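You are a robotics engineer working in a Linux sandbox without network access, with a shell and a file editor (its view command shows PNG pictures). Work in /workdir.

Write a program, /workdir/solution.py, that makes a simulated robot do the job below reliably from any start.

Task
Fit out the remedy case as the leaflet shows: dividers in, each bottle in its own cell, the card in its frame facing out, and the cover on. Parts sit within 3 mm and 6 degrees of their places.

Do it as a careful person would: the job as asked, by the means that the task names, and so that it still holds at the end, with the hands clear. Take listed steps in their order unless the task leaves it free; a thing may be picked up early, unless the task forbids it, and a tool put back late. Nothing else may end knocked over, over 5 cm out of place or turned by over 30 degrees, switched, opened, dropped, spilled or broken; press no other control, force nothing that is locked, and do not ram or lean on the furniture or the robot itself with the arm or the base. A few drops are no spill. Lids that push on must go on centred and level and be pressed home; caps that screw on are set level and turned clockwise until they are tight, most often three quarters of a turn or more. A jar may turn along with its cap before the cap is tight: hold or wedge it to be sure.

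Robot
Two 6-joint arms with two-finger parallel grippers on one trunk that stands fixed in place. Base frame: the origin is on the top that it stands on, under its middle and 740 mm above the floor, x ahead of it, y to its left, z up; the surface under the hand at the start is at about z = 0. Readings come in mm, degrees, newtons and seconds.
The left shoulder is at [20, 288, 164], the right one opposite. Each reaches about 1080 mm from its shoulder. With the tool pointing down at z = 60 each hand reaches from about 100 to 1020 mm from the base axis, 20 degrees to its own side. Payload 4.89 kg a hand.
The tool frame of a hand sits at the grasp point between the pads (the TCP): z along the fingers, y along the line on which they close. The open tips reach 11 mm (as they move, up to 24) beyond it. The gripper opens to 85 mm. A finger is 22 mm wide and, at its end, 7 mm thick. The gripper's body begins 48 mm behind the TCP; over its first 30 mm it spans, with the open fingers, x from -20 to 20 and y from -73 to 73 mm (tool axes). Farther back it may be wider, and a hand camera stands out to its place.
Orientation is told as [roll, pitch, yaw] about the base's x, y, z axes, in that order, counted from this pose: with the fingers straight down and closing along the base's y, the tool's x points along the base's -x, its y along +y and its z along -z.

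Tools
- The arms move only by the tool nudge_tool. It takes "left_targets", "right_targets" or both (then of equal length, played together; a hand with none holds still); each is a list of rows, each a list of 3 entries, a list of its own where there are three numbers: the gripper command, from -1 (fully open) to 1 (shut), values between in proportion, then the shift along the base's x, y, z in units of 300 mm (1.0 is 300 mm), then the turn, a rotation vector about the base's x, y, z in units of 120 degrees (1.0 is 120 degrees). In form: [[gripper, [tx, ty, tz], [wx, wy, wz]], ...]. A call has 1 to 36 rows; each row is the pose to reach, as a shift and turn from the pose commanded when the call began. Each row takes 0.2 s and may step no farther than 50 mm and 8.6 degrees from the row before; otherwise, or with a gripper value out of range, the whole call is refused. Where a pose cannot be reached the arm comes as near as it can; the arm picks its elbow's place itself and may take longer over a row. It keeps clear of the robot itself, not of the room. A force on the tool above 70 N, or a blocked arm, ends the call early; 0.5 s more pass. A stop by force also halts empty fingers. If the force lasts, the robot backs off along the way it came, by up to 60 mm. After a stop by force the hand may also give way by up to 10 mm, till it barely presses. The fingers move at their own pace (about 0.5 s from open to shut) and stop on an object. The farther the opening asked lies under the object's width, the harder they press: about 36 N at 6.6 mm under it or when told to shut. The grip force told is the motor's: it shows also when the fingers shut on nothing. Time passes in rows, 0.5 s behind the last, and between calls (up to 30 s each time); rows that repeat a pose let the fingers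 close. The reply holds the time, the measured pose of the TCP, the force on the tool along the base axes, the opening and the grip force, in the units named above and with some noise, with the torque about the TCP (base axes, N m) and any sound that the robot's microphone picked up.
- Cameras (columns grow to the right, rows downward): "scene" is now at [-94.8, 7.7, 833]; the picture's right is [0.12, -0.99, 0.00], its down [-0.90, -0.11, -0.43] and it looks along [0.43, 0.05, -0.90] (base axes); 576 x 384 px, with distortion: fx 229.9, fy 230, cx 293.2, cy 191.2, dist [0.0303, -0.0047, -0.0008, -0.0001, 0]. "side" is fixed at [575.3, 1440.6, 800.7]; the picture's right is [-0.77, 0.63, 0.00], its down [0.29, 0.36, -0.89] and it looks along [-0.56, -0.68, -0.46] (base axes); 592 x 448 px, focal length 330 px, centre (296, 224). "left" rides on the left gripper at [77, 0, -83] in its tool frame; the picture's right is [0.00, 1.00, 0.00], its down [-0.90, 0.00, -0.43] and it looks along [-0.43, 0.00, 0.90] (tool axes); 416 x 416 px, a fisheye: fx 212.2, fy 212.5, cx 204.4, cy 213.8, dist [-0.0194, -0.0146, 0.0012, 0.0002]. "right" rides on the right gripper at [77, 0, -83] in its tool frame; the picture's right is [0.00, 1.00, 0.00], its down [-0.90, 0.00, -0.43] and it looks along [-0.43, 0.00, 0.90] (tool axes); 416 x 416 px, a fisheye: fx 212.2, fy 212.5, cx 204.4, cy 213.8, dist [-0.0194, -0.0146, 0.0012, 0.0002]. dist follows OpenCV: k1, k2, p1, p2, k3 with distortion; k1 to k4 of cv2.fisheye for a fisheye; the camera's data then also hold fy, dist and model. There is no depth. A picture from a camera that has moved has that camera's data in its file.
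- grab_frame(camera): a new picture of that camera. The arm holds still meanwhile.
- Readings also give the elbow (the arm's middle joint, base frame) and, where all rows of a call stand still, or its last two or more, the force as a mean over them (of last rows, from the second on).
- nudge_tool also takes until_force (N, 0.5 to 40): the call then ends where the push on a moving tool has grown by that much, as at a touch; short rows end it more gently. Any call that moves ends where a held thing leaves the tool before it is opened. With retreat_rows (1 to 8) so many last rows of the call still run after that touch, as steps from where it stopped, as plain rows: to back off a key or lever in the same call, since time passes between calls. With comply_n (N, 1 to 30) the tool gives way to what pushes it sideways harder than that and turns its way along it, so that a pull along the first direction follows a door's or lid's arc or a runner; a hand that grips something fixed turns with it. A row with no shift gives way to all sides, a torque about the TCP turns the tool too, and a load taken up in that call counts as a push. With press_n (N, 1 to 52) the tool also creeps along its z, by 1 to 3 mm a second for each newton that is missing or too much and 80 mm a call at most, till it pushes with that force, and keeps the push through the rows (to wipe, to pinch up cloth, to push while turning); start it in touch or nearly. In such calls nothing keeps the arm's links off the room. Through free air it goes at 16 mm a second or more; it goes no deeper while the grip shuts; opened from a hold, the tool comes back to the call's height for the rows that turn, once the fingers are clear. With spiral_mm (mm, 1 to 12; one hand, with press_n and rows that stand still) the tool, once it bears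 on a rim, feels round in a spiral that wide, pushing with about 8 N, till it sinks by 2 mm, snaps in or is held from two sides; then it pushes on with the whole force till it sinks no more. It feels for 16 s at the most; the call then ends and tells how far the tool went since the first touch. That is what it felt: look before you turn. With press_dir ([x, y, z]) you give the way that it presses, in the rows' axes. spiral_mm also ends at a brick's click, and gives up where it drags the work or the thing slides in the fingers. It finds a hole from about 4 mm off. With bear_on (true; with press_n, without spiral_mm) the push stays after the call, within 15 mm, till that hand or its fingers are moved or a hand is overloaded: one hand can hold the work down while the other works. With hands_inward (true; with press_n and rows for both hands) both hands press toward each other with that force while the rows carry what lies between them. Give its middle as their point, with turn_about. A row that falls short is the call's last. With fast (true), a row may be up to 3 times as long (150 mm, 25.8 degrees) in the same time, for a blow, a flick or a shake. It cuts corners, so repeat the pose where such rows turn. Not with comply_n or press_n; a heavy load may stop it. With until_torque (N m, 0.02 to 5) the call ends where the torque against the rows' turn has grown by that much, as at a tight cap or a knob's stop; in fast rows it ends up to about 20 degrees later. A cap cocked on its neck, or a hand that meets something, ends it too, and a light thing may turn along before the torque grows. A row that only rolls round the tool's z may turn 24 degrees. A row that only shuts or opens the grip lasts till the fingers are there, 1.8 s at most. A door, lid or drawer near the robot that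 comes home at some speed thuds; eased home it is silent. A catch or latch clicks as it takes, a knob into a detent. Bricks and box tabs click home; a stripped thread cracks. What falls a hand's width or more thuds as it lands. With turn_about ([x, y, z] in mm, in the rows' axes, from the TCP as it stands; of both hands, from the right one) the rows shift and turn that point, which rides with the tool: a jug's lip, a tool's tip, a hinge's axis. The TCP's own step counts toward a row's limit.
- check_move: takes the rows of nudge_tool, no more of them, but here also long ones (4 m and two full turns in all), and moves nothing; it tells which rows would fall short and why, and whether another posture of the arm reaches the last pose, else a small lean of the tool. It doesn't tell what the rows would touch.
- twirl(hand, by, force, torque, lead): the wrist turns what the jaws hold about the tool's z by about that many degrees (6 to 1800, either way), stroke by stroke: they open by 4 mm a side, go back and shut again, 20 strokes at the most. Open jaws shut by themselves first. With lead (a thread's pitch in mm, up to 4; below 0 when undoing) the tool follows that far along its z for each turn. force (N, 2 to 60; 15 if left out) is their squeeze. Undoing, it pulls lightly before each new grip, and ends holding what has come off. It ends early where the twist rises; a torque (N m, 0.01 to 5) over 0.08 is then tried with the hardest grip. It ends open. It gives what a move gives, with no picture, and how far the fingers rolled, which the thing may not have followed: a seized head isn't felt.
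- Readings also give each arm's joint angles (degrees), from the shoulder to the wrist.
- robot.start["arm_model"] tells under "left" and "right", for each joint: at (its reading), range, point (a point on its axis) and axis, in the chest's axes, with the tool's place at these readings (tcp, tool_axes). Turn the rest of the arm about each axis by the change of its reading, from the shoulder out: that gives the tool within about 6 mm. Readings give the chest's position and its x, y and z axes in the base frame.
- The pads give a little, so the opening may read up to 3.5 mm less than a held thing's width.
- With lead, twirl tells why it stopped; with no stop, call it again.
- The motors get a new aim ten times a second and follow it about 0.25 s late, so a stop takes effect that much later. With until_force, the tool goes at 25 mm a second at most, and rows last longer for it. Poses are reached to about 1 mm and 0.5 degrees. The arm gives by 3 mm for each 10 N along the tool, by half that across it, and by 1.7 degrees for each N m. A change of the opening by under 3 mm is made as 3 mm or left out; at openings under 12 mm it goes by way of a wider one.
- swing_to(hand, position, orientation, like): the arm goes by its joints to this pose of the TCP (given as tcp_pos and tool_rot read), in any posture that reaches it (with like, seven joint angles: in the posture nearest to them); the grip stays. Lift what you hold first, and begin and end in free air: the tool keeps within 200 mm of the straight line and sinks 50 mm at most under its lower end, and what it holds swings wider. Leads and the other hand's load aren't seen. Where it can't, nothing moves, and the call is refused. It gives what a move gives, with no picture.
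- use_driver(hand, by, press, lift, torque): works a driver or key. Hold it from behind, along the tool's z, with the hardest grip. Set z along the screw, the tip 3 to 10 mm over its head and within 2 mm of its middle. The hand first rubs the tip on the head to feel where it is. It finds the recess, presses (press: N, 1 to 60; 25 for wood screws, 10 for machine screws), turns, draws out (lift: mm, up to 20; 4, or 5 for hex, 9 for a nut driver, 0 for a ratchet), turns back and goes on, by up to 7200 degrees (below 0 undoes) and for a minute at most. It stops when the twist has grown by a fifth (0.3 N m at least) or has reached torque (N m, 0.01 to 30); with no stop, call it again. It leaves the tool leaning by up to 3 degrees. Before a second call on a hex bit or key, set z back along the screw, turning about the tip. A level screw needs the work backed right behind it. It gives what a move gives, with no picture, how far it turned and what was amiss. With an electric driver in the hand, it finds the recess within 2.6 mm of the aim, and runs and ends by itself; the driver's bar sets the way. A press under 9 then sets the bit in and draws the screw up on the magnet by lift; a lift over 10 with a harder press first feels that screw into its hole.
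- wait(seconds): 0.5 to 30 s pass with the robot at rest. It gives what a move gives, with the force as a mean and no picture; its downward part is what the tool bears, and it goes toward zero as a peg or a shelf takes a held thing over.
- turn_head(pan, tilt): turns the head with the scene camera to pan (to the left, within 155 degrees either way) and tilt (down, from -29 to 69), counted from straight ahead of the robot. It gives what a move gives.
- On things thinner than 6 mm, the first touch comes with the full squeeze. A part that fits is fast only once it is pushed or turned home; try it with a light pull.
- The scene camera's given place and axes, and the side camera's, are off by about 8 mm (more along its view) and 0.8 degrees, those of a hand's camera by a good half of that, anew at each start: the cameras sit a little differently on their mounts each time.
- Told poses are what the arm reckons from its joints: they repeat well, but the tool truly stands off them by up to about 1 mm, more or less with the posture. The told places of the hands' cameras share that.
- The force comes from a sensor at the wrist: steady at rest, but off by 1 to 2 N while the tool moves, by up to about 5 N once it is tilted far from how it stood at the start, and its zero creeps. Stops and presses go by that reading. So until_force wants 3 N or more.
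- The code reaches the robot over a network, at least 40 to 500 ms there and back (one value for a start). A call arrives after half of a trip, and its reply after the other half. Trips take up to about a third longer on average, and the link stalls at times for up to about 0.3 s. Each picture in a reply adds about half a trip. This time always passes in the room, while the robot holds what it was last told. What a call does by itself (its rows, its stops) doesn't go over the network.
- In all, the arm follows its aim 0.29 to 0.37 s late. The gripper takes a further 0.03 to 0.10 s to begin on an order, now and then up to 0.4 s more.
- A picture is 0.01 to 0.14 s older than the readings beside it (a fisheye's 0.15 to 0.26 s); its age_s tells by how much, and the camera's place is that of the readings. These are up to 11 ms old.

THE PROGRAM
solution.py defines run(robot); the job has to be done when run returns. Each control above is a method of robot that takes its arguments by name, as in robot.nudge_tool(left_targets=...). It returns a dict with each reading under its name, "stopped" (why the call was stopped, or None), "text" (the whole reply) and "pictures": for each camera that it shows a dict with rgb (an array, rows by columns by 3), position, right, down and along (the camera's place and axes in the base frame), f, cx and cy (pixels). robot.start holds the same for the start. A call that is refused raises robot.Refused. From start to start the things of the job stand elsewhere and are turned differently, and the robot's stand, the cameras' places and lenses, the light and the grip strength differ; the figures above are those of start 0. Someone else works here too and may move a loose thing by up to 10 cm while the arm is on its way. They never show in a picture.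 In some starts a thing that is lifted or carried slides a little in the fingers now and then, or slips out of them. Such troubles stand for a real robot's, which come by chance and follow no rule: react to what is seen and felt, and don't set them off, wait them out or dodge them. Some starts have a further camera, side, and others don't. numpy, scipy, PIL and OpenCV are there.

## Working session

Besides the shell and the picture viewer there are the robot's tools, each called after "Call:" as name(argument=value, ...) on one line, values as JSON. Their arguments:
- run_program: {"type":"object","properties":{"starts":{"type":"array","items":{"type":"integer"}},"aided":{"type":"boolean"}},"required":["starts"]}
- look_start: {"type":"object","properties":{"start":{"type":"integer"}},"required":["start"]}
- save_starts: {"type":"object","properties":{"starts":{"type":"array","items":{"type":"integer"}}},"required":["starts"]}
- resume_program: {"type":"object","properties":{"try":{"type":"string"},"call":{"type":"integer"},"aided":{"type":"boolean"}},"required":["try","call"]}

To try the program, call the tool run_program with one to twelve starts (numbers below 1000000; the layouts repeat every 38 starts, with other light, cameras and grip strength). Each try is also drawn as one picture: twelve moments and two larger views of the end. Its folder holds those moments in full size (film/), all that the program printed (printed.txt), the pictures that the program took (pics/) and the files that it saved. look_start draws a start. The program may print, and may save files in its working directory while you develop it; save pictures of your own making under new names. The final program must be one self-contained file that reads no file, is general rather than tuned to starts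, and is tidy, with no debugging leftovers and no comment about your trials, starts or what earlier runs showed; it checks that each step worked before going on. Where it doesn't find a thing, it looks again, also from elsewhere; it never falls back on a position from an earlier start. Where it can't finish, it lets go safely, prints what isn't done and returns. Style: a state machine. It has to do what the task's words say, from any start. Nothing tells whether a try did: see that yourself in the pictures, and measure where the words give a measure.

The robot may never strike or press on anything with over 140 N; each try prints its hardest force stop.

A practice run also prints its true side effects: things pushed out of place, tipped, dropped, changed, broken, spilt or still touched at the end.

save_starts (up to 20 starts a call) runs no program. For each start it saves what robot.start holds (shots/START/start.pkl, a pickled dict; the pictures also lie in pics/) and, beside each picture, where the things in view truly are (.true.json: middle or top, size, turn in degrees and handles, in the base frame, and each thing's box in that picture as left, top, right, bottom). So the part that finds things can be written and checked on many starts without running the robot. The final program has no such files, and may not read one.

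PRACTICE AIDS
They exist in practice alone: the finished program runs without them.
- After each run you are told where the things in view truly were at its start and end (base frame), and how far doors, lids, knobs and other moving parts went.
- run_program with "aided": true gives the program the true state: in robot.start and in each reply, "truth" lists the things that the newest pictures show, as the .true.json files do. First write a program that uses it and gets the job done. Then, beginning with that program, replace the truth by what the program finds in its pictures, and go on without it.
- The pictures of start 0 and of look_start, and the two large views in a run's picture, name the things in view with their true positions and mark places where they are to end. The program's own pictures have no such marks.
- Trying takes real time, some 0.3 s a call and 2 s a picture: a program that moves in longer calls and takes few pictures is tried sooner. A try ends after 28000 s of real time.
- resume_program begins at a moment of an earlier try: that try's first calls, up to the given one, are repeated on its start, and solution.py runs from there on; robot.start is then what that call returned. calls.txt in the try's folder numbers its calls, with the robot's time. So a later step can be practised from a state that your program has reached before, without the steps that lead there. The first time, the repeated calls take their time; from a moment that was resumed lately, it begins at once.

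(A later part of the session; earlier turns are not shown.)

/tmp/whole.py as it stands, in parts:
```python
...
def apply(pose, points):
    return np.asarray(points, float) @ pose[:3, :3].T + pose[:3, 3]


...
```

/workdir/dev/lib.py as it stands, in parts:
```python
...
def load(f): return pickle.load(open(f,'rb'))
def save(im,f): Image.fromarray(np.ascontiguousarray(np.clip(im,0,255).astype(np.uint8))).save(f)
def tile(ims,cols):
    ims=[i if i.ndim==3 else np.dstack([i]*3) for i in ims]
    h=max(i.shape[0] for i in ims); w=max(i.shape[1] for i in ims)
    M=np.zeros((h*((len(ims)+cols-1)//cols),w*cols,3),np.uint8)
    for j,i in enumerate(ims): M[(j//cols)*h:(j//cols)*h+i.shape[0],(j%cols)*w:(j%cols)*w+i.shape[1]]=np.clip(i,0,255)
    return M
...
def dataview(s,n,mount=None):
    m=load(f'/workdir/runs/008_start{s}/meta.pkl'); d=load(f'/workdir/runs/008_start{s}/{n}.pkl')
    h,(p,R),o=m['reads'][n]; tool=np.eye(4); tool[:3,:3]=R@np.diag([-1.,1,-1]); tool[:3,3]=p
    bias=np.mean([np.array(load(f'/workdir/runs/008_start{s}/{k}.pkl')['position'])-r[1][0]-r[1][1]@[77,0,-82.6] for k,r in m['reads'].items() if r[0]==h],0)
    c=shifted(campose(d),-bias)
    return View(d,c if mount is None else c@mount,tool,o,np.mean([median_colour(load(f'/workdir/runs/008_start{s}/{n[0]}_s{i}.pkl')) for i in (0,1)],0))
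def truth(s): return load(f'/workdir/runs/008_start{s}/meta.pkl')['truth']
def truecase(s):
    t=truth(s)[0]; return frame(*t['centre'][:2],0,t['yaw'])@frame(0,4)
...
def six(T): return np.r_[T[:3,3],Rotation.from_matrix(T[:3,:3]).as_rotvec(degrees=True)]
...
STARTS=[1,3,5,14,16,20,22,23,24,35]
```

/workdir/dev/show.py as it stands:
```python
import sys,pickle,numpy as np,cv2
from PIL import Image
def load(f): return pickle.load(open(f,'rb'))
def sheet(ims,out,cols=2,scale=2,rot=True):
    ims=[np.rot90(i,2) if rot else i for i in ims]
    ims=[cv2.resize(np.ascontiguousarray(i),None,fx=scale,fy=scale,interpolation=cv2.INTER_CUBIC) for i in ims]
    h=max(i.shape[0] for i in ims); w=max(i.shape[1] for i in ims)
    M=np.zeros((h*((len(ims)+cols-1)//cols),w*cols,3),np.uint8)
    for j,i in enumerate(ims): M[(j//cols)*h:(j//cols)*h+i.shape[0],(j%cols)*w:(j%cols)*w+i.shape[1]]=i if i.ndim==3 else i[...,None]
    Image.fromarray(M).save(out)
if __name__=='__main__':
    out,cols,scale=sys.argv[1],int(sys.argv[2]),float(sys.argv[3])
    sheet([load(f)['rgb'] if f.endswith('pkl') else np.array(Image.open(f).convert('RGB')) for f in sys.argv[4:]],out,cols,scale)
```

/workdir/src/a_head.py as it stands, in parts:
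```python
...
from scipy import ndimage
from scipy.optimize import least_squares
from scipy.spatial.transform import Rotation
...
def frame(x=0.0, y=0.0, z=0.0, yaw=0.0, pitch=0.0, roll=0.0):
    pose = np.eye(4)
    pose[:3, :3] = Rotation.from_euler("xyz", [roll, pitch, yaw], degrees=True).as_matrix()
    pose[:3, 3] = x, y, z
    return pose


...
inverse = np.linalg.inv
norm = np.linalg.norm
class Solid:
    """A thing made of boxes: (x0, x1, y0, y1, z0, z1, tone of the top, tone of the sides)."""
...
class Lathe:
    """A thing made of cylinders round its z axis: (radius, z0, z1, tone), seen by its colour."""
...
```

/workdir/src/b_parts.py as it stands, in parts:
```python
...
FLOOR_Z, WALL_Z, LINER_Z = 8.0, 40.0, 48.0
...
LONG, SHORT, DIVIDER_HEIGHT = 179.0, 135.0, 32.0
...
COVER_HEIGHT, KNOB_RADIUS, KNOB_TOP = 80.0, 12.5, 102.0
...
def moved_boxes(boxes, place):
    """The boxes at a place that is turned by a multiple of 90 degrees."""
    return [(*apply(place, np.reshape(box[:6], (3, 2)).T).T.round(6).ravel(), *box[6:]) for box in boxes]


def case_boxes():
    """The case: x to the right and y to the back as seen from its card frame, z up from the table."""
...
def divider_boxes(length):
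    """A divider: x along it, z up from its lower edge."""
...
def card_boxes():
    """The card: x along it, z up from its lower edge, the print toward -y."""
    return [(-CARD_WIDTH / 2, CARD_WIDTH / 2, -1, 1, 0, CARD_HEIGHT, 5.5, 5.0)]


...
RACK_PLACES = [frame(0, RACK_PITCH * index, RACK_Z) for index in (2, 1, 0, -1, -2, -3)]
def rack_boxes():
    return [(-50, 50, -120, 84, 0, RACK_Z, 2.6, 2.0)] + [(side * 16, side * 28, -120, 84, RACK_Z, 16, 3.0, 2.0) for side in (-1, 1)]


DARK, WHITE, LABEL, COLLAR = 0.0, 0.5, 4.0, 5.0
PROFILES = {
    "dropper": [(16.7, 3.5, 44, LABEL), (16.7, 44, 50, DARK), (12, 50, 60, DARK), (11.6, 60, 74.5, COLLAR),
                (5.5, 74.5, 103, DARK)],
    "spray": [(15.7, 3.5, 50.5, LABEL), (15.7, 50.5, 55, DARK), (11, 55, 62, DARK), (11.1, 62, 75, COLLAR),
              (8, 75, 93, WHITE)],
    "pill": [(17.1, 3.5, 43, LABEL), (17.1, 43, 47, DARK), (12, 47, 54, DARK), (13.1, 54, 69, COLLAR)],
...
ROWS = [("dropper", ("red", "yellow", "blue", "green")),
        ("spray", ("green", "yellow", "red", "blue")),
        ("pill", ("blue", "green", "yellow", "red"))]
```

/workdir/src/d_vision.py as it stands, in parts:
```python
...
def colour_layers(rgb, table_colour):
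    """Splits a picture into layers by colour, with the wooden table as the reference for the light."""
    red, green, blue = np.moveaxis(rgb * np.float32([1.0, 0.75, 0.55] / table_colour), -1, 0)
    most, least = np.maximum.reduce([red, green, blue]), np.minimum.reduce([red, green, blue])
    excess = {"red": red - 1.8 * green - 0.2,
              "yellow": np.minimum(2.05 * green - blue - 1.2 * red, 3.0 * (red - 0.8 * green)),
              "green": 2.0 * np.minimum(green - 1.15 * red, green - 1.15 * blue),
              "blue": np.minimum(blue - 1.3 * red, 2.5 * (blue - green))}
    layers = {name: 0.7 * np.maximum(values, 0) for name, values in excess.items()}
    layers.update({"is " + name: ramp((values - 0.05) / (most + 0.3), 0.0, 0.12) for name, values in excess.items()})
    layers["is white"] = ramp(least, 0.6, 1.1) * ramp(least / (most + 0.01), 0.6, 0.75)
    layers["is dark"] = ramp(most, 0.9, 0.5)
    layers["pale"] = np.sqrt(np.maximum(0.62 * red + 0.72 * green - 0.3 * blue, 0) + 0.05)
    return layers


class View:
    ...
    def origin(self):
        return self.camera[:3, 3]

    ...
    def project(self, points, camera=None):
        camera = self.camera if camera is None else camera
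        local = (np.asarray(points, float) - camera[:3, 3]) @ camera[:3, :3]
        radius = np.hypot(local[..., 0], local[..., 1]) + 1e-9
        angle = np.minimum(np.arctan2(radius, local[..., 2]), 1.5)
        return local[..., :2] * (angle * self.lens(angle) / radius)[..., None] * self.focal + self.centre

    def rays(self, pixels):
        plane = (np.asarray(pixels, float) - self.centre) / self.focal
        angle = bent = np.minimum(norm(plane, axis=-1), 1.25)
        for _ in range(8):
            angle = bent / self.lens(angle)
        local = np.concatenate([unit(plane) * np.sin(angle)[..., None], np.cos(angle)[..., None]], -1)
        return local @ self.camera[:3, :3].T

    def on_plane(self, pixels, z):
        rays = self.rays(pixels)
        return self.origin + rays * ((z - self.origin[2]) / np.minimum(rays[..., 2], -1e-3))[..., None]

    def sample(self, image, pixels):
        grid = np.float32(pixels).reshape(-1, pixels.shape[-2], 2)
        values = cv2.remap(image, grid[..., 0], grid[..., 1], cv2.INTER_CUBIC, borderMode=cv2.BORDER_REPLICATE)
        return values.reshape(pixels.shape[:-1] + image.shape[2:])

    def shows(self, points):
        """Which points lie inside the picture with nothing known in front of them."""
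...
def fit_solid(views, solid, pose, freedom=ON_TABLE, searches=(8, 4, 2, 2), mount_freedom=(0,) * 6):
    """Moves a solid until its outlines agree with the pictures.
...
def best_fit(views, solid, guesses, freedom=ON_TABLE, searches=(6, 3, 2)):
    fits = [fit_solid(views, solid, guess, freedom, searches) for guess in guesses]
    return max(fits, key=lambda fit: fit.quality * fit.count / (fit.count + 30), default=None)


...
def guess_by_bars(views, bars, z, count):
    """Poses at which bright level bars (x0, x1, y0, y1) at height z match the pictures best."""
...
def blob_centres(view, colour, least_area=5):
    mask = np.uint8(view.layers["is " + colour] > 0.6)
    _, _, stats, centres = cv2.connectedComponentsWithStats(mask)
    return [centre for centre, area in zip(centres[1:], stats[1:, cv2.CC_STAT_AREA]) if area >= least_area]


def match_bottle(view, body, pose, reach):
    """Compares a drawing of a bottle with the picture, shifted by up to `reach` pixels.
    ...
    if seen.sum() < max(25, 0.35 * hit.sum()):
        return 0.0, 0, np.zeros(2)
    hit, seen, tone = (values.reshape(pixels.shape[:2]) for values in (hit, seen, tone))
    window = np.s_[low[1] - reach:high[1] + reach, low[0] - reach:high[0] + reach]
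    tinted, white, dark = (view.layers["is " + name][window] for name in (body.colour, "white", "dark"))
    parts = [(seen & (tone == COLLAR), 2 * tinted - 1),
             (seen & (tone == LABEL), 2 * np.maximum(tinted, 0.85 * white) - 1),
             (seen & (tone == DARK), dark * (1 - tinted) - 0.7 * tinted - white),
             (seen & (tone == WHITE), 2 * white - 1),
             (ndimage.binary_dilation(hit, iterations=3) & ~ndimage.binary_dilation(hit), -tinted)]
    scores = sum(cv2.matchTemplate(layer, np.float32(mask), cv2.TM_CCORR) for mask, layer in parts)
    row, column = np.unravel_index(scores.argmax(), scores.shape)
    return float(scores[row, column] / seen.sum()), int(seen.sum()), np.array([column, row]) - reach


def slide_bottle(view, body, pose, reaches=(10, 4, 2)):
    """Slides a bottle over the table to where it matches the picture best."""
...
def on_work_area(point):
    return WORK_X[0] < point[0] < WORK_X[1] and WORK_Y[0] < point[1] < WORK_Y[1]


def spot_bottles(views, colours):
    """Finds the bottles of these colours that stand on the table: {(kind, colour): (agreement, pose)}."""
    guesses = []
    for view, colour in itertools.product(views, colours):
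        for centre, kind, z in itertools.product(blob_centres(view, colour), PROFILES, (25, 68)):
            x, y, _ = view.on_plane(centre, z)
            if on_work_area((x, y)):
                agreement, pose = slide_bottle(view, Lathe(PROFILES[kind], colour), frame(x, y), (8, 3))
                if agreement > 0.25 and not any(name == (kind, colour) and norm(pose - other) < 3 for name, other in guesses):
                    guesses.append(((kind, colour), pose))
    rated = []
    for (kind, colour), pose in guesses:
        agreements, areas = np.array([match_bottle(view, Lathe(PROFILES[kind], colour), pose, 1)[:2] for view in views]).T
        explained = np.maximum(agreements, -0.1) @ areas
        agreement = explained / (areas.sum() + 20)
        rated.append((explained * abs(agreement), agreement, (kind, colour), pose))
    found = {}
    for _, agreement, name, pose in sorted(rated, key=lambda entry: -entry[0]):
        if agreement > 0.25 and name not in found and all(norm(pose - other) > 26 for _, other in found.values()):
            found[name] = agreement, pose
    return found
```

View /workdir/v/a.png

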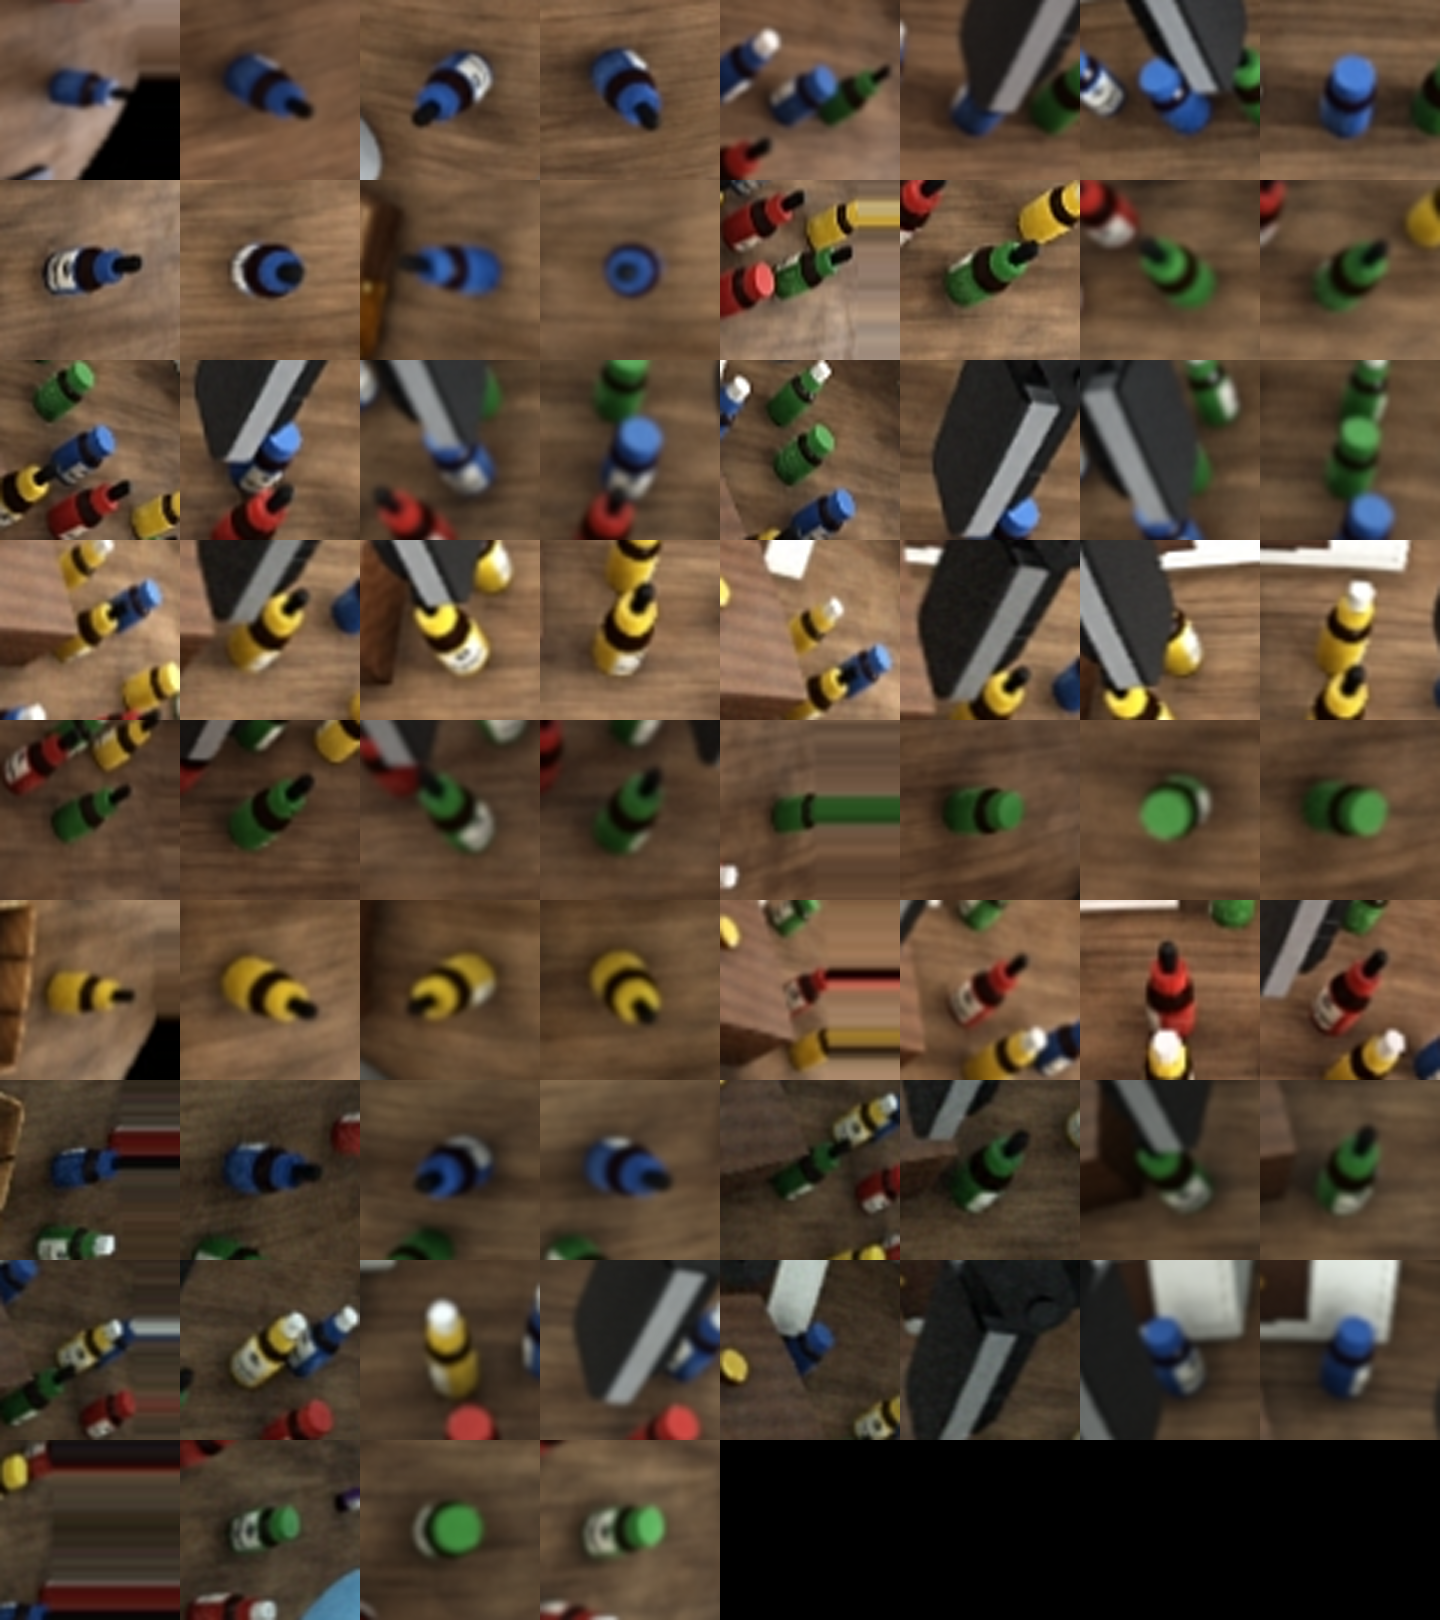

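```bash
cd /workdir/src; python3 - <<'E'
s=open('b_parts.py').read()
s=s.replace("DARK, WHITE, LABEL, COLLAR = 0.0, 0.5, 4.0, 5.0","DARK, BULB, WHITE, LABEL, COLLAR = 0.0, 0.2, 0.5, 4.0, 5.0").replace("(5.5, 74.5, 103, DARK)","(5.5, 74.5, 103, BULB)")
open('b_parts.py','w').write(s)
s=open('a_head.py').read()
s=s.replace("from scipy.optimize import least_squares","from scipy.optimize import least_squares, linear_sum_assignment")
open('a_head.py','w').write(s)
s=open('d_vision.py').read()
s=s.replace('''             (seen & (tone == WHITE), 2 * white - 1),
''','''             (seen & (tone == BULB), 2.5 * (dark * (1.5 - tinted) - 0.5 - 0.5 * white)),
             (seen & (tone == WHITE), 1.5 * (2 * white - 1)),
''')
s=s.replace('''"yellow": np.minimum(2.05 * green - blue - 1.2 * red,''','''"yellow": np.minimum(2.1 * green - blue - 1.2 * red,''')
a=s.index('def spot_bottles')
s=s[:a]+'''def spot_bottles(views, colour, allowed):
    """Finds the bottles of a colour that stand on the table at allowed places: {kind: pose}."""
    bodies = {kind: Lathe(profile, colour) for kind, profile in PROFILES.items()}
    guesses = []
    for view in views:
        for centre, kind, z in itertools.product(blob_centres(view, colour), bodies, (25, 68)):
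            place = view.on_plane(centre, z)
            if on_work_area(place) and norm(place[:2] - view.origin[:2]) < 330:
                agreement, pose = slide_bottle(view, bodies[kind], frame(*place[:2]), (8, 3))
                is_new = not any(kind == other_kind and norm(pose - other) < 3 for other_kind, other in guesses)
                if agreement > 0.25 and is_new and allowed(pose[:3, 3]):
                    guesses.append((kind, pose))
    rated = []
    for kind, pose in guesses:
        agreements, areas = np.array([match_bottle(view, bodies[kind], pose, 1)[:2] for view in views
                                      if norm(pose[:2, 3] - view.origin[:2]) < 380]).T
        rated.append((np.maximum(agreements, 0) ** 2 @ areas / (areas.sum() + 150) ** 0.5, kind, pose))
    sites = []
    for rating, kind, pose in sorted(rated, key=lambda entry: -entry[0]):
        site = next((site for site in sites if norm(site["centre"] - pose) < 30), None)
        if site is None:
            sites.append(site := {"centre": pose})
        site.setdefault(kind, (rating, pose))
    ratings = np.array([[site.get(kind, (0,))[0] for site in sites] for kind in bodies])
    pairs = zip(*linear_sum_assignment(ratings, maximize=True))
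    return {list(bodies)[row]: sites[column][list(bodies)[row]][1] for row, column in pairs if ratings[row, column] > 2}


def find_case(views, solid):
    ring = [(-88, 88, side * 66, side * 66) for side in (-1, 1)] + [(side * 88, side * 88, -66, 66) for side in (-1, 1)]
    guesses = guess_by_bars(views, ring, LINER_Z - 4, count=4)
    rough = best_fit(views, solid, guesses)
    return best_fit(views, solid, [rough.pose, rough.pose @ frame(yaw=180)], searches=(2, 2))


def find_cover(views, solid):
    guesses = []
    for view in views:
        for centre in blob_centres(view, "yellow", least_area=25):
            place = view.on_plane(centre, KNOB_TOP - 3)
            if on_work_area(place) and all(norm(place[:2] - other) > 10 for other in guesses):
                guesses.append(place[:2])
    return guesses


'''
open('d_vision.py','w').write(s)
E
cd ../dev; cat > t15.py <<'E'
from lib import *
M=load('mounts.pkl'); ims=[]
names=[(k,c) for k,cs in ROWS for c in cs]
case=Solid(case_boxes())
parts=[divider_boxes(LONG)]*2+[divider_boxes(SHORT)]*3+[card_boxes()]
rack=Solid(rack_boxes()+sum([moved_boxes(b,p) for b,p in zip(parts,RACK_PLACES)],[]))
for s in STARTS:
    b=[t for t in truth(s) if 'bottle' in t['name']]
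    vs=[dataview(s,n,M[s,n[0]]) for n in ('L_s0','L_s1','L_s2','R_s0','R_s1')]
    t=time.time(); F={(k,c):p for c in ['red','yellow','green','blue'] for k,p in spot_bottles(vs,c,lambda p:True).items()}; t=time.time()-t
    out=''
    for i,n in enumerate(names):
        out+=' MISSING' if n not in F else ' %.1f'%(norm(F[n][:2,3]-b[i]['centre'][:2])) if i<10 else ' (%.0f %.0f)'%tuple(F[n][:2,3])
    print(s,'%.1fs'%t,out)
    raw=[dataview(s,n) for n in ('L_s0','L_s1')]
    t=time.time(); f=find_case(raw,case); print('   case',six(inverse(truecase(s))@f.pose)[[0,1,5]],'%.2f %.1fs'%(f.quality,time.time()-t),end='')
    t=time.time(); g=guess_by_bars(vs[:3],[(-L/2,L/2,p[1,3],p[1,3]) for L,p in zip([LONG]*2+[SHORT]*3,RACK_PLACES)],38,4); f=best_fit(vs[:2],rack,g)
    tt=truth(s)[5]; T=frame(*tt['centre'][:2],0,tt['yaw']); print('   rack',six(inverse(T)@f.pose)[[0,1,5]],'%.2f %.1fs'%(f.quality,time.time()-t),six(inverse(T)@g[0])[[0,1,5]])
E
python3 t15.py
```

```text
1 9.1s  1.4 1.8 2.4 1.9 1.4 1.8 0.9 0.5 2.3 2.0 (476 -35) (363 37)
   case [ 6.18  5.46 -0.59] 0.46 5.9s   rack [ 0.8   0.84 -0.49] 0.89 3.9s [ 1.46  0.36 -1.  ]
3 9.0s  0.7 1.0 0.8 2.7 2.2 1.3 1.7 2.6 1.4 0.2 (249 -5) (198 -126)
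   case [4.27 5.97 0.37] 0.83 5.7s   rack [ 0.07 -0.8  -0.08] 0.90 3.4s [-0.37 -2.52 -0.  ]
5 8.2s  2.1 1.2 0.7 0.8 0.4 3.7 1.3 1.5 0.8 0.5 (245 -358) (543 -275)
   case [ 2.25 -3.55  0.14] 0.85 5.9s   rack [-0.21 -0.12  0.19] 0.92 3.7s [ 1.15 -1.71 -1.  ]
14 7.7s  1.6 1.5 1.5 1.1 1.8 1.9 1.4 3.1 1.0 1.1 (105 -61) (349 -53)
   case [ -2.38  -5.29 179.59] 0.89 5.6s   rack [ 1.   -1.65  0.21] 0.95 3.6s [ 3.33 -2.43 -1.  ]
16 5.5s  1.6 1.2 1.2 0.8 1.2 1.3 1.2 1.9 2.8 2.5 (396 -224) (219 -204)
   case [5.05 4.1  0.11] 0.85 4.3s   rack [0.1  0.18 0.44] 0.94 3.3s [-1.  -1.5 -0. ]
20 8.4s  1.4 1.9 2.2 1.9 1.1 1.9 1.5 1.4 0.2 1.6 (319 52) (307 -21)
   case [ 3.01 -3.68 -0.22] 0.58 5.8s   rack [1.58 0.31 0.34] 0.95 3.6s [ 3.01 -1.08  1.  ]
22 8.5s  1.7 1.6 3.4 0.8 3.6 0.9 2.8 3.1 2.0 3.4 (569 -155) (13 -140)
   case [ 1.58 -8.18 -0.36] 0.72 5.8s   rack [ 1.69 -0.07 -0.67] 0.92 3.5s [2.54 0.21 1.  ]
23 9.1s  2.6 0.4 0.4 0.9 2.0 2.0 1.1 2.3 1.0 1.2 (115 112) (281 -11)
   case [ 1.29 -4.13 -0.35] 0.76 5.7s   rack [0.3  0.05 0.56] 0.89 3.8s [0.6  0.94 1.  ]
24 5.0s  2.8 1.2 2.3 1.2 0.9 1.7 0.2 1.0 1.2 1.3 (245 -250) (190 -373)
   case [6.38 0.   0.6 ] 0.76 4.9s   rack [-1.02 -0.08  0.49] 0.95 2.8s [-1.72 -2.51  2.  ]
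35 6.9s  0.9 1.4 2.6 0.9 1.8 1.9 1.2 0.5 2.1 1.4 (338 -157) (421 -250)
   case [-0.06 -0.2   0.77] 0.72 5.1s   rack [-1.26 -1.03  0.56] 0.92 2.6s [-2.52 -3.11  0.  ]
```

```bash
cd /workdir/dev; cat > t16.py <<'E'
from lib import *
M=load('mounts.pkl'); ims=[]
for s in (1,14,16,24,35,22):
    v=dataview(s,'L_s2',M[s,'L'])
    r,g,b=np.moveaxis(v.rgb,-1,0)
    w=(r-g)/(r+g+10)-0.5*(g-b)/(g+b+10)
    ims.append([np.rot90(v.rgb,2)[60:400,38:378]*200/np.percentile(v.rgb,93),np.rot90(128+(w-0.08)*1200,2)[60:400,38:378]])
for i in (0,1,2):
    f=f'../runs/005_start0/cover{i}.pkl'
    if os.path.exists(f):
        rgb=load(f)['rgb'].astype(float); r,g,b=np.moveaxis(rgb,-1,0); w=(r-g)/(r+g+10)-0.5*(g-b)/(g+b+10)
        ims.append([np.rot90(rgb,2)[60:400,38:378],np.rot90(128+(w-0.08)*1200,2)[60:400,38:378]])
save(tile(sum(ims,[]),4),'../v/a.png')
E
python3 t16.py; ls ../runs/005_start0 ../runs/006_start0
```

```text
../runs/005_start0:
bot0.pkl
bot1.pkl
bot2.pkl
calls.txt
card0.pkl
case00.pkl
case01.pkl
case02.pkl
case03.pkl
case04.pkl
case05.pkl
case06.pkl
case07.pkl
close0.pkl
close1.pkl
close2.pkl
close3.pkl
close4.pkl
cover0.pkl
cover1.pkl
film
film.png
frame0.pkl
pics
printed.txt
rack0.pkl
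rack1.pkl
rack2.pkl
solution.py

../runs/006_start0:
at.pkl
calls.txt
film
film.png
fing0.pkl
fing10.pkl
fing5.pkl
in.pkl
over.pkl
over2.pkl
pics
pre.pkl
printed.txt
shut.pkl
solution.py
up.pkl
```

View /workdir/v/a.png

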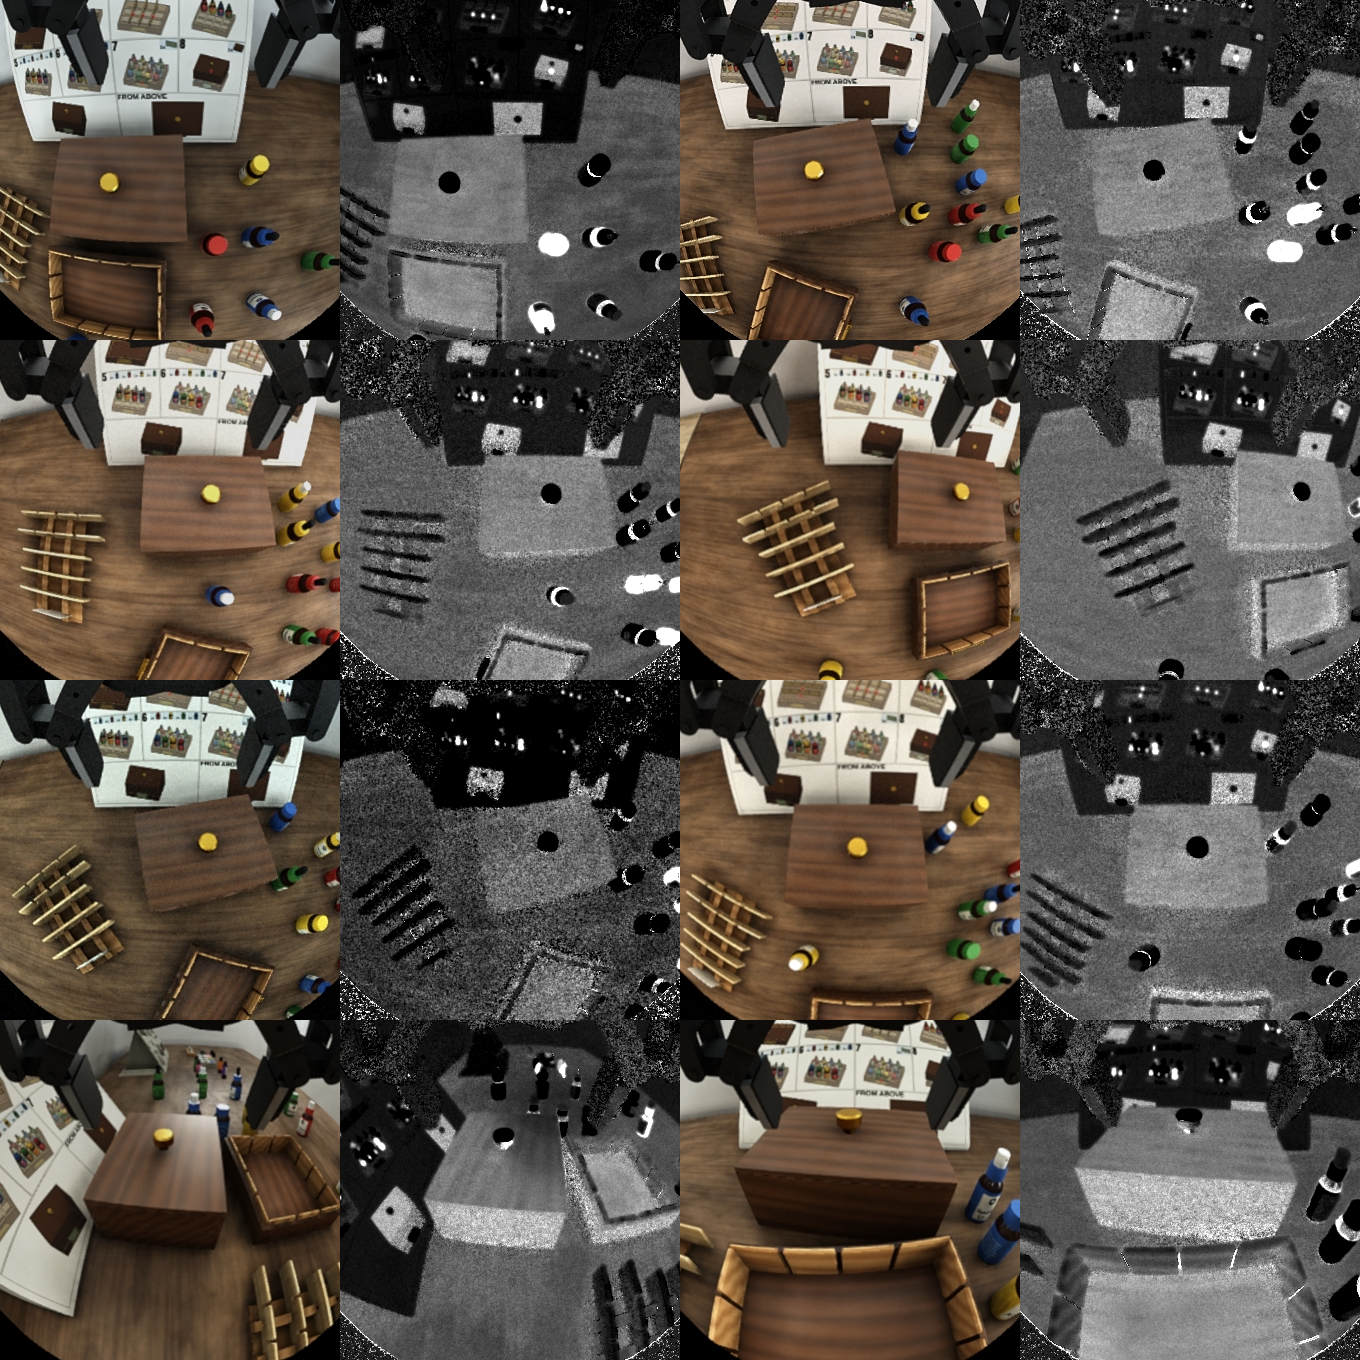

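```bash
cd /workdir/dev; cat > t17.py <<'E'
from lib import *
from scipy.optimize import differential_evolution
M=load('mounts.pkl'); ims=[]
for s in (5,14,22,24,1):
    vs=[dataview(s,n,M[s,n[0]]) for n in ('L_s0','L_s1','L_s2','R_s0','R_s1','L_leaf')]
    g=np.stack(np.meshgrid(np.arange(416),np.arange(416)),-1).reshape(-1,2)
    for v in vs:
        v.free=v.shows(v.origin+v.rays(g)*400).reshape(416,416).astype(np.float32); v.wh=cv2.GaussianBlur(v.layers['is white'],None,1)
    def pts(x,d):
        T=frame(x[0],x[1],0,x[2],x[4]); W=x[3]/2-d
        P=np.r_[np.linspace([0,-W,d],[0,W,d],40),np.linspace([0,W,d],[0,W,150],20),np.linspace([0,-W,d],[0,-W,150],20)]
        return apply(T,P)
    def sc(x):
        t=0
        for v in vs:
            a,b=v.project(pts(x,5)),v.project(pts(x,-5))
            t+=((v.sample(v.wh,a)-v.sample(v.wh,b))*v.sample(v.free,a)*v.sample(v.free,b)).sum()
        return -t
    r=differential_evolution(sc,[(500,700),(-250,350),(-20,20),(300,480),(5,35)],seed=1,maxiter=60,popsize=20,tol=1e-3,polish=False)
    print(s,r.x,r.fun)
    for v in (vs[0],vs[2],vs[3]):
        im=v.rgb.copy()
        for p in v.project(pts(r.x,0)): cv2.circle(im,tuple(p.round().astype(int)),1,(255,0,255),-1)
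        ims.append(np.rot90(im,2)[:260])
save(tile(ims[:9],3),'../v/a.png')
E
python3 t17.py
```

```text
5 [592.83  34.21  -1.06 429.79  30.69] -145.8648681640625
14 [594.25 167.82   1.17 427.15  29.74] -200.12347412109375
22 [578.99 115.68   1.62 426.59  27.85] -163.96432495117188
24 [593.58 -59.7    0.3  425.87  28.32] -158.6783447265625
1 [543.51 189.06  -0.25 423.56  27.35] -221.6797332763672
```

View /workdir/v/a.png

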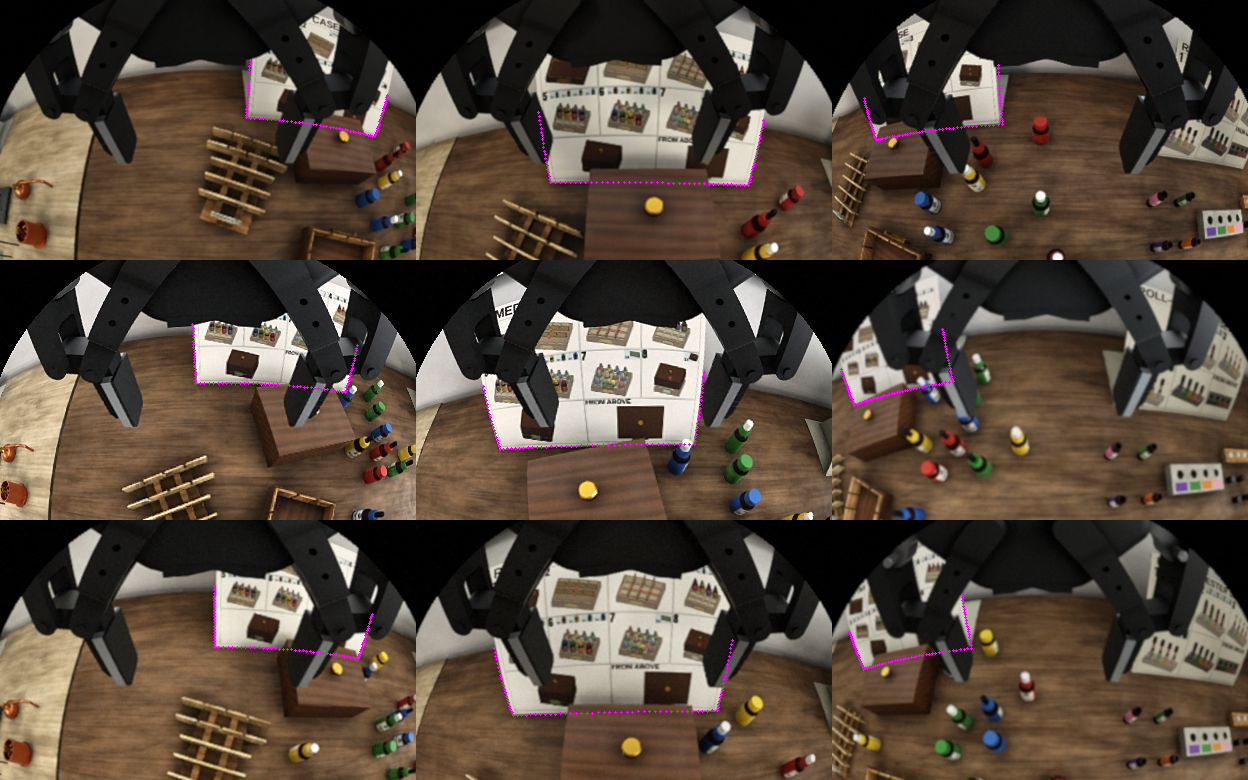

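```bash
cd /workdir/dev; cat > t18.py <<'E'
from lib import *
M=load('mounts.pkl'); ims=[]
parts=[divider_boxes(LONG)]*2+[divider_boxes(SHORT)]*3+[card_boxes()]
rack=Solid(rack_boxes()+sum([moved_boxes(b,p) for b,p in zip(parts[:5],RACK_PLACES)],[]))
for s in (1,5,16,24,22):
    t=truth(s)[5]; T=frame(*t['centre'][:2],0,t['yaw'])
    vs=[dataview(s,n,M[s,'L']) for n in ('L_r0','L_r1','L_s0','L_c2','L_c1')]
    f=fit_solid(vs[:3],rack,T,(30,30,2,0,0,20),searches=(6,3,2,2)); print(s,f.pose[2,3])
    C=f.pose@RACK_PLACES[5]; C[2,3]=0
    for v in (vs[0],vs[1],vs[2],vs[3]):
        a,b=np.meshgrid(np.arange(-40,40,.25),np.arange(60,-5,-.25))
        im=v.sample(v.rgb,v.project(apply(C,np.stack([a,0*a,b],-1)))); im=np.clip(im*220/np.percentile(im,98),0,255).astype(np.uint8).copy()
        for x in (-30,0,30):
            for z in (6,16,46,50): cv2.drawMarker(im,(int((x+40)*4),int((60-z)*4)),(0,255,255),0,7)
        ims.append(im)
save(tile(ims[:16],4),'../v/a.png')
E
python3 t18.py; cd ..; d=runs/006_start0; python3 dev/show.py v/b.png 3 1.2 $d/pre.pkl $d/at.pkl $d/up.pkl $d/over2.pkl $d/in.pkl runs/005_start0/card0.pkl
```

```text
1 1.007758576517466
5 -0.5059590600885201
16 0.7644643006923298
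24 0.7158800490600767
22 0.32137685520717413
```

View /workdir/v/a.png

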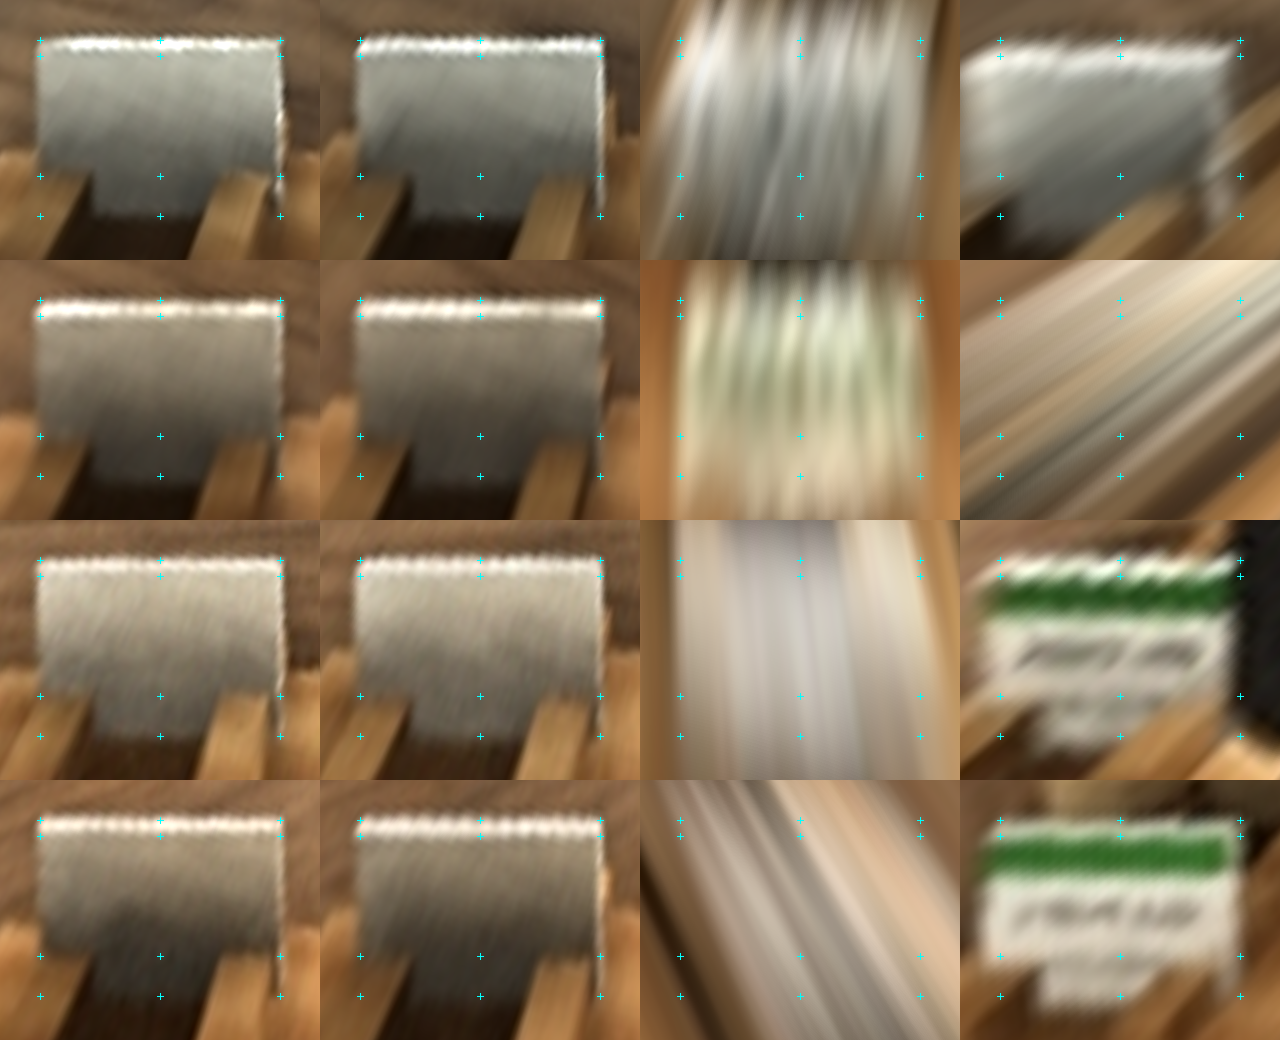

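View /workdir/v/b.png

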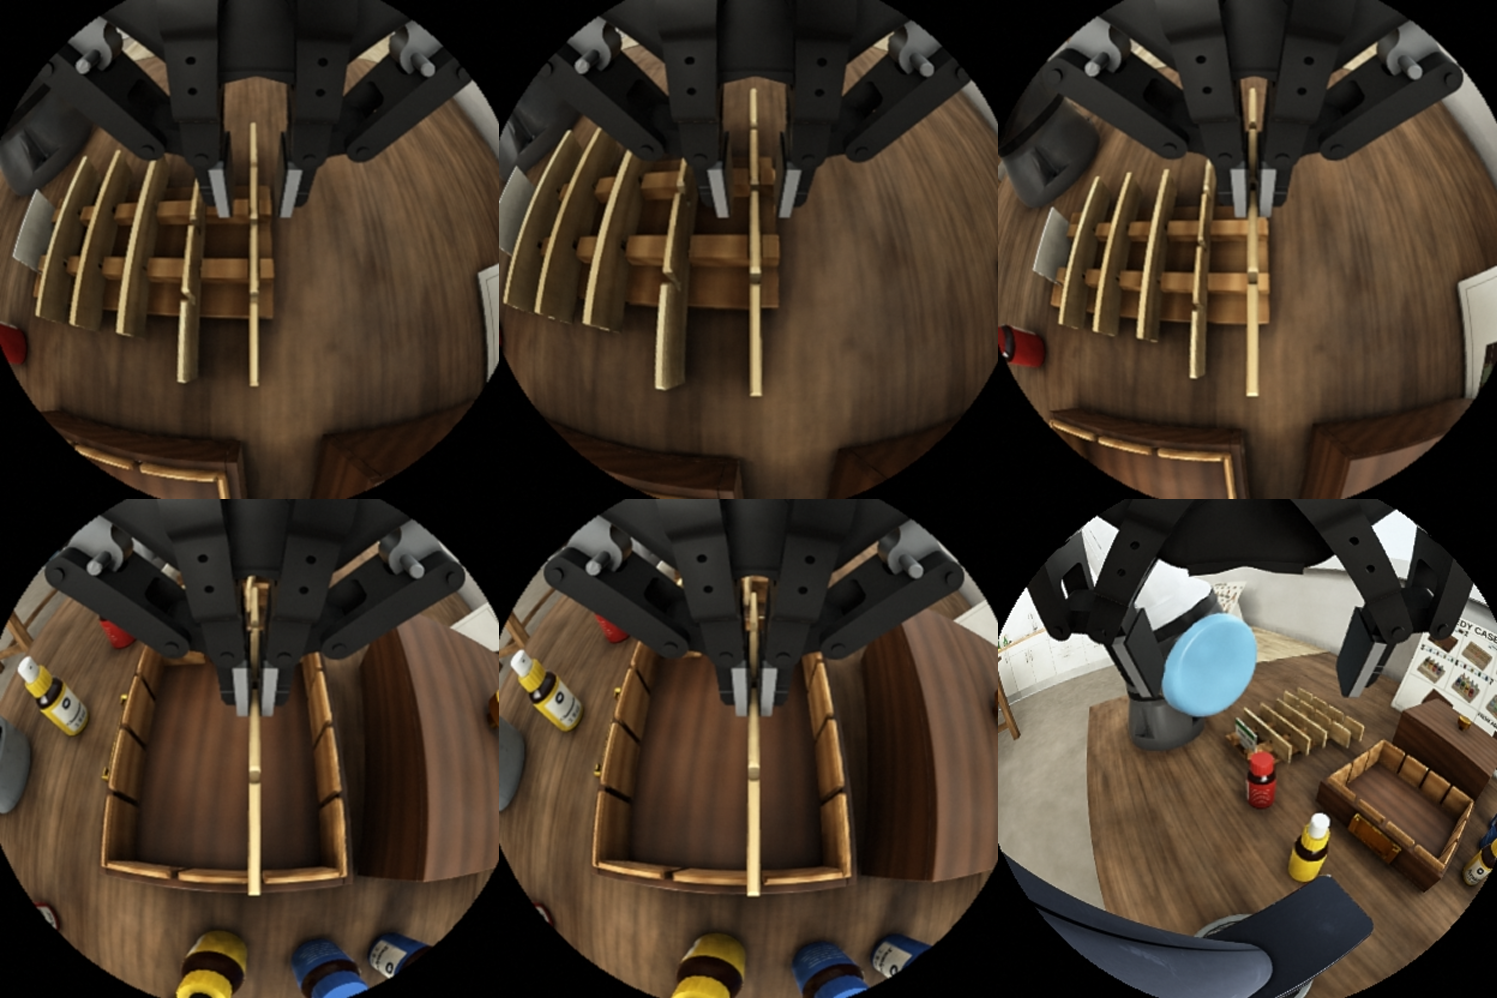

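```bash
cd /workdir; python3 - <<'E'
import pickle,numpy as np
np.set_printoptions(precision=1,suppress=True,linewidth=200)
d=pickle.load(open('shots/0/start.pkl','rb'))
print([k for k in d])
am=d['arm_model']
for h in ('left',):
    print({k:v for k,v in am[h].items() if k!='joints'})
    for j in am[h]['joints']: print(j)
for s in range(0,38):
    d=pickle.load(open(f'shots/{s}/start.pkl','rb'))
    print(s,np.array(d['left_tcp_pos']).round(),np.array(d['left_tool_rot']).round(),np.array(d['right_tcp_pos']).round(),np.array(d['right_tool_rot']).round(),np.array(d['arm_model']['left']['joints'][0]['point'])+d['chest position']) if s%3==1 or s in(14,) else None
E
```

```text
['stopped', 'text', 'time_s', 'left_tcp_pos', 'left_tool_rot', 'left_contact_force', 'left_wrist_torque', 'left_grip_width', 'left_grip_force', 'left_joint angles', 'left_elbow', 'right_tcp_pos', 'right_tool_rot', 'right_contact_force', 'right_wrist_torque', 'right_grip_width', 'right_grip_force', 'right_joint angles', 'right_elbow', 'chest position', 'chest axes', 'head pan, tilt', 'pictures', 'arm_model']
{'at': [16.99, 7.66, 0.0, 80.43, 88.11, 89.95, 17.04], 'range': [[-170.0, 170.0], [-95.0, 112.0], [0.0, 0.0], [2.0, 164.0], [-66.0, 273.0], [-170.0, 170.0], [-175.0, 175.0]], 'point': [[60.0, 420.0, 0.0], [19.7, 288.0, 0.0], [19.7, 288.0, 0.0], [112.1, 396.8, 421.2], [486.8, 282.3, 434.3], [449.7, 160.8, 434.3], [545.4, 131.5, 334.4]], 'axis': [[0.0, 0.0, -1.0], [0.2922, 0.9564, 0.0], [0.0, 0.0, 0.0], [0.2922, 0.9564, 0.0], [-0.2922, -0.9564, 0.0], [0.9564, -0.2922, 0.0004], [-0.0001, 0.0009, 1.0]], 'slides': [False, False, False, False, False, False, False], 'tcp': [545.4, 131.4, 192.3], 'tool_axes': [[-1.0, -0.0009, -0.0001], [-0.0009, 1.0, -0.0009], [0.0001, -0.0009, -1.0]]}Traceback (most recent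 call last):
  File "<stdin>", line 8, in <module>
KeyError: 'joints'
```

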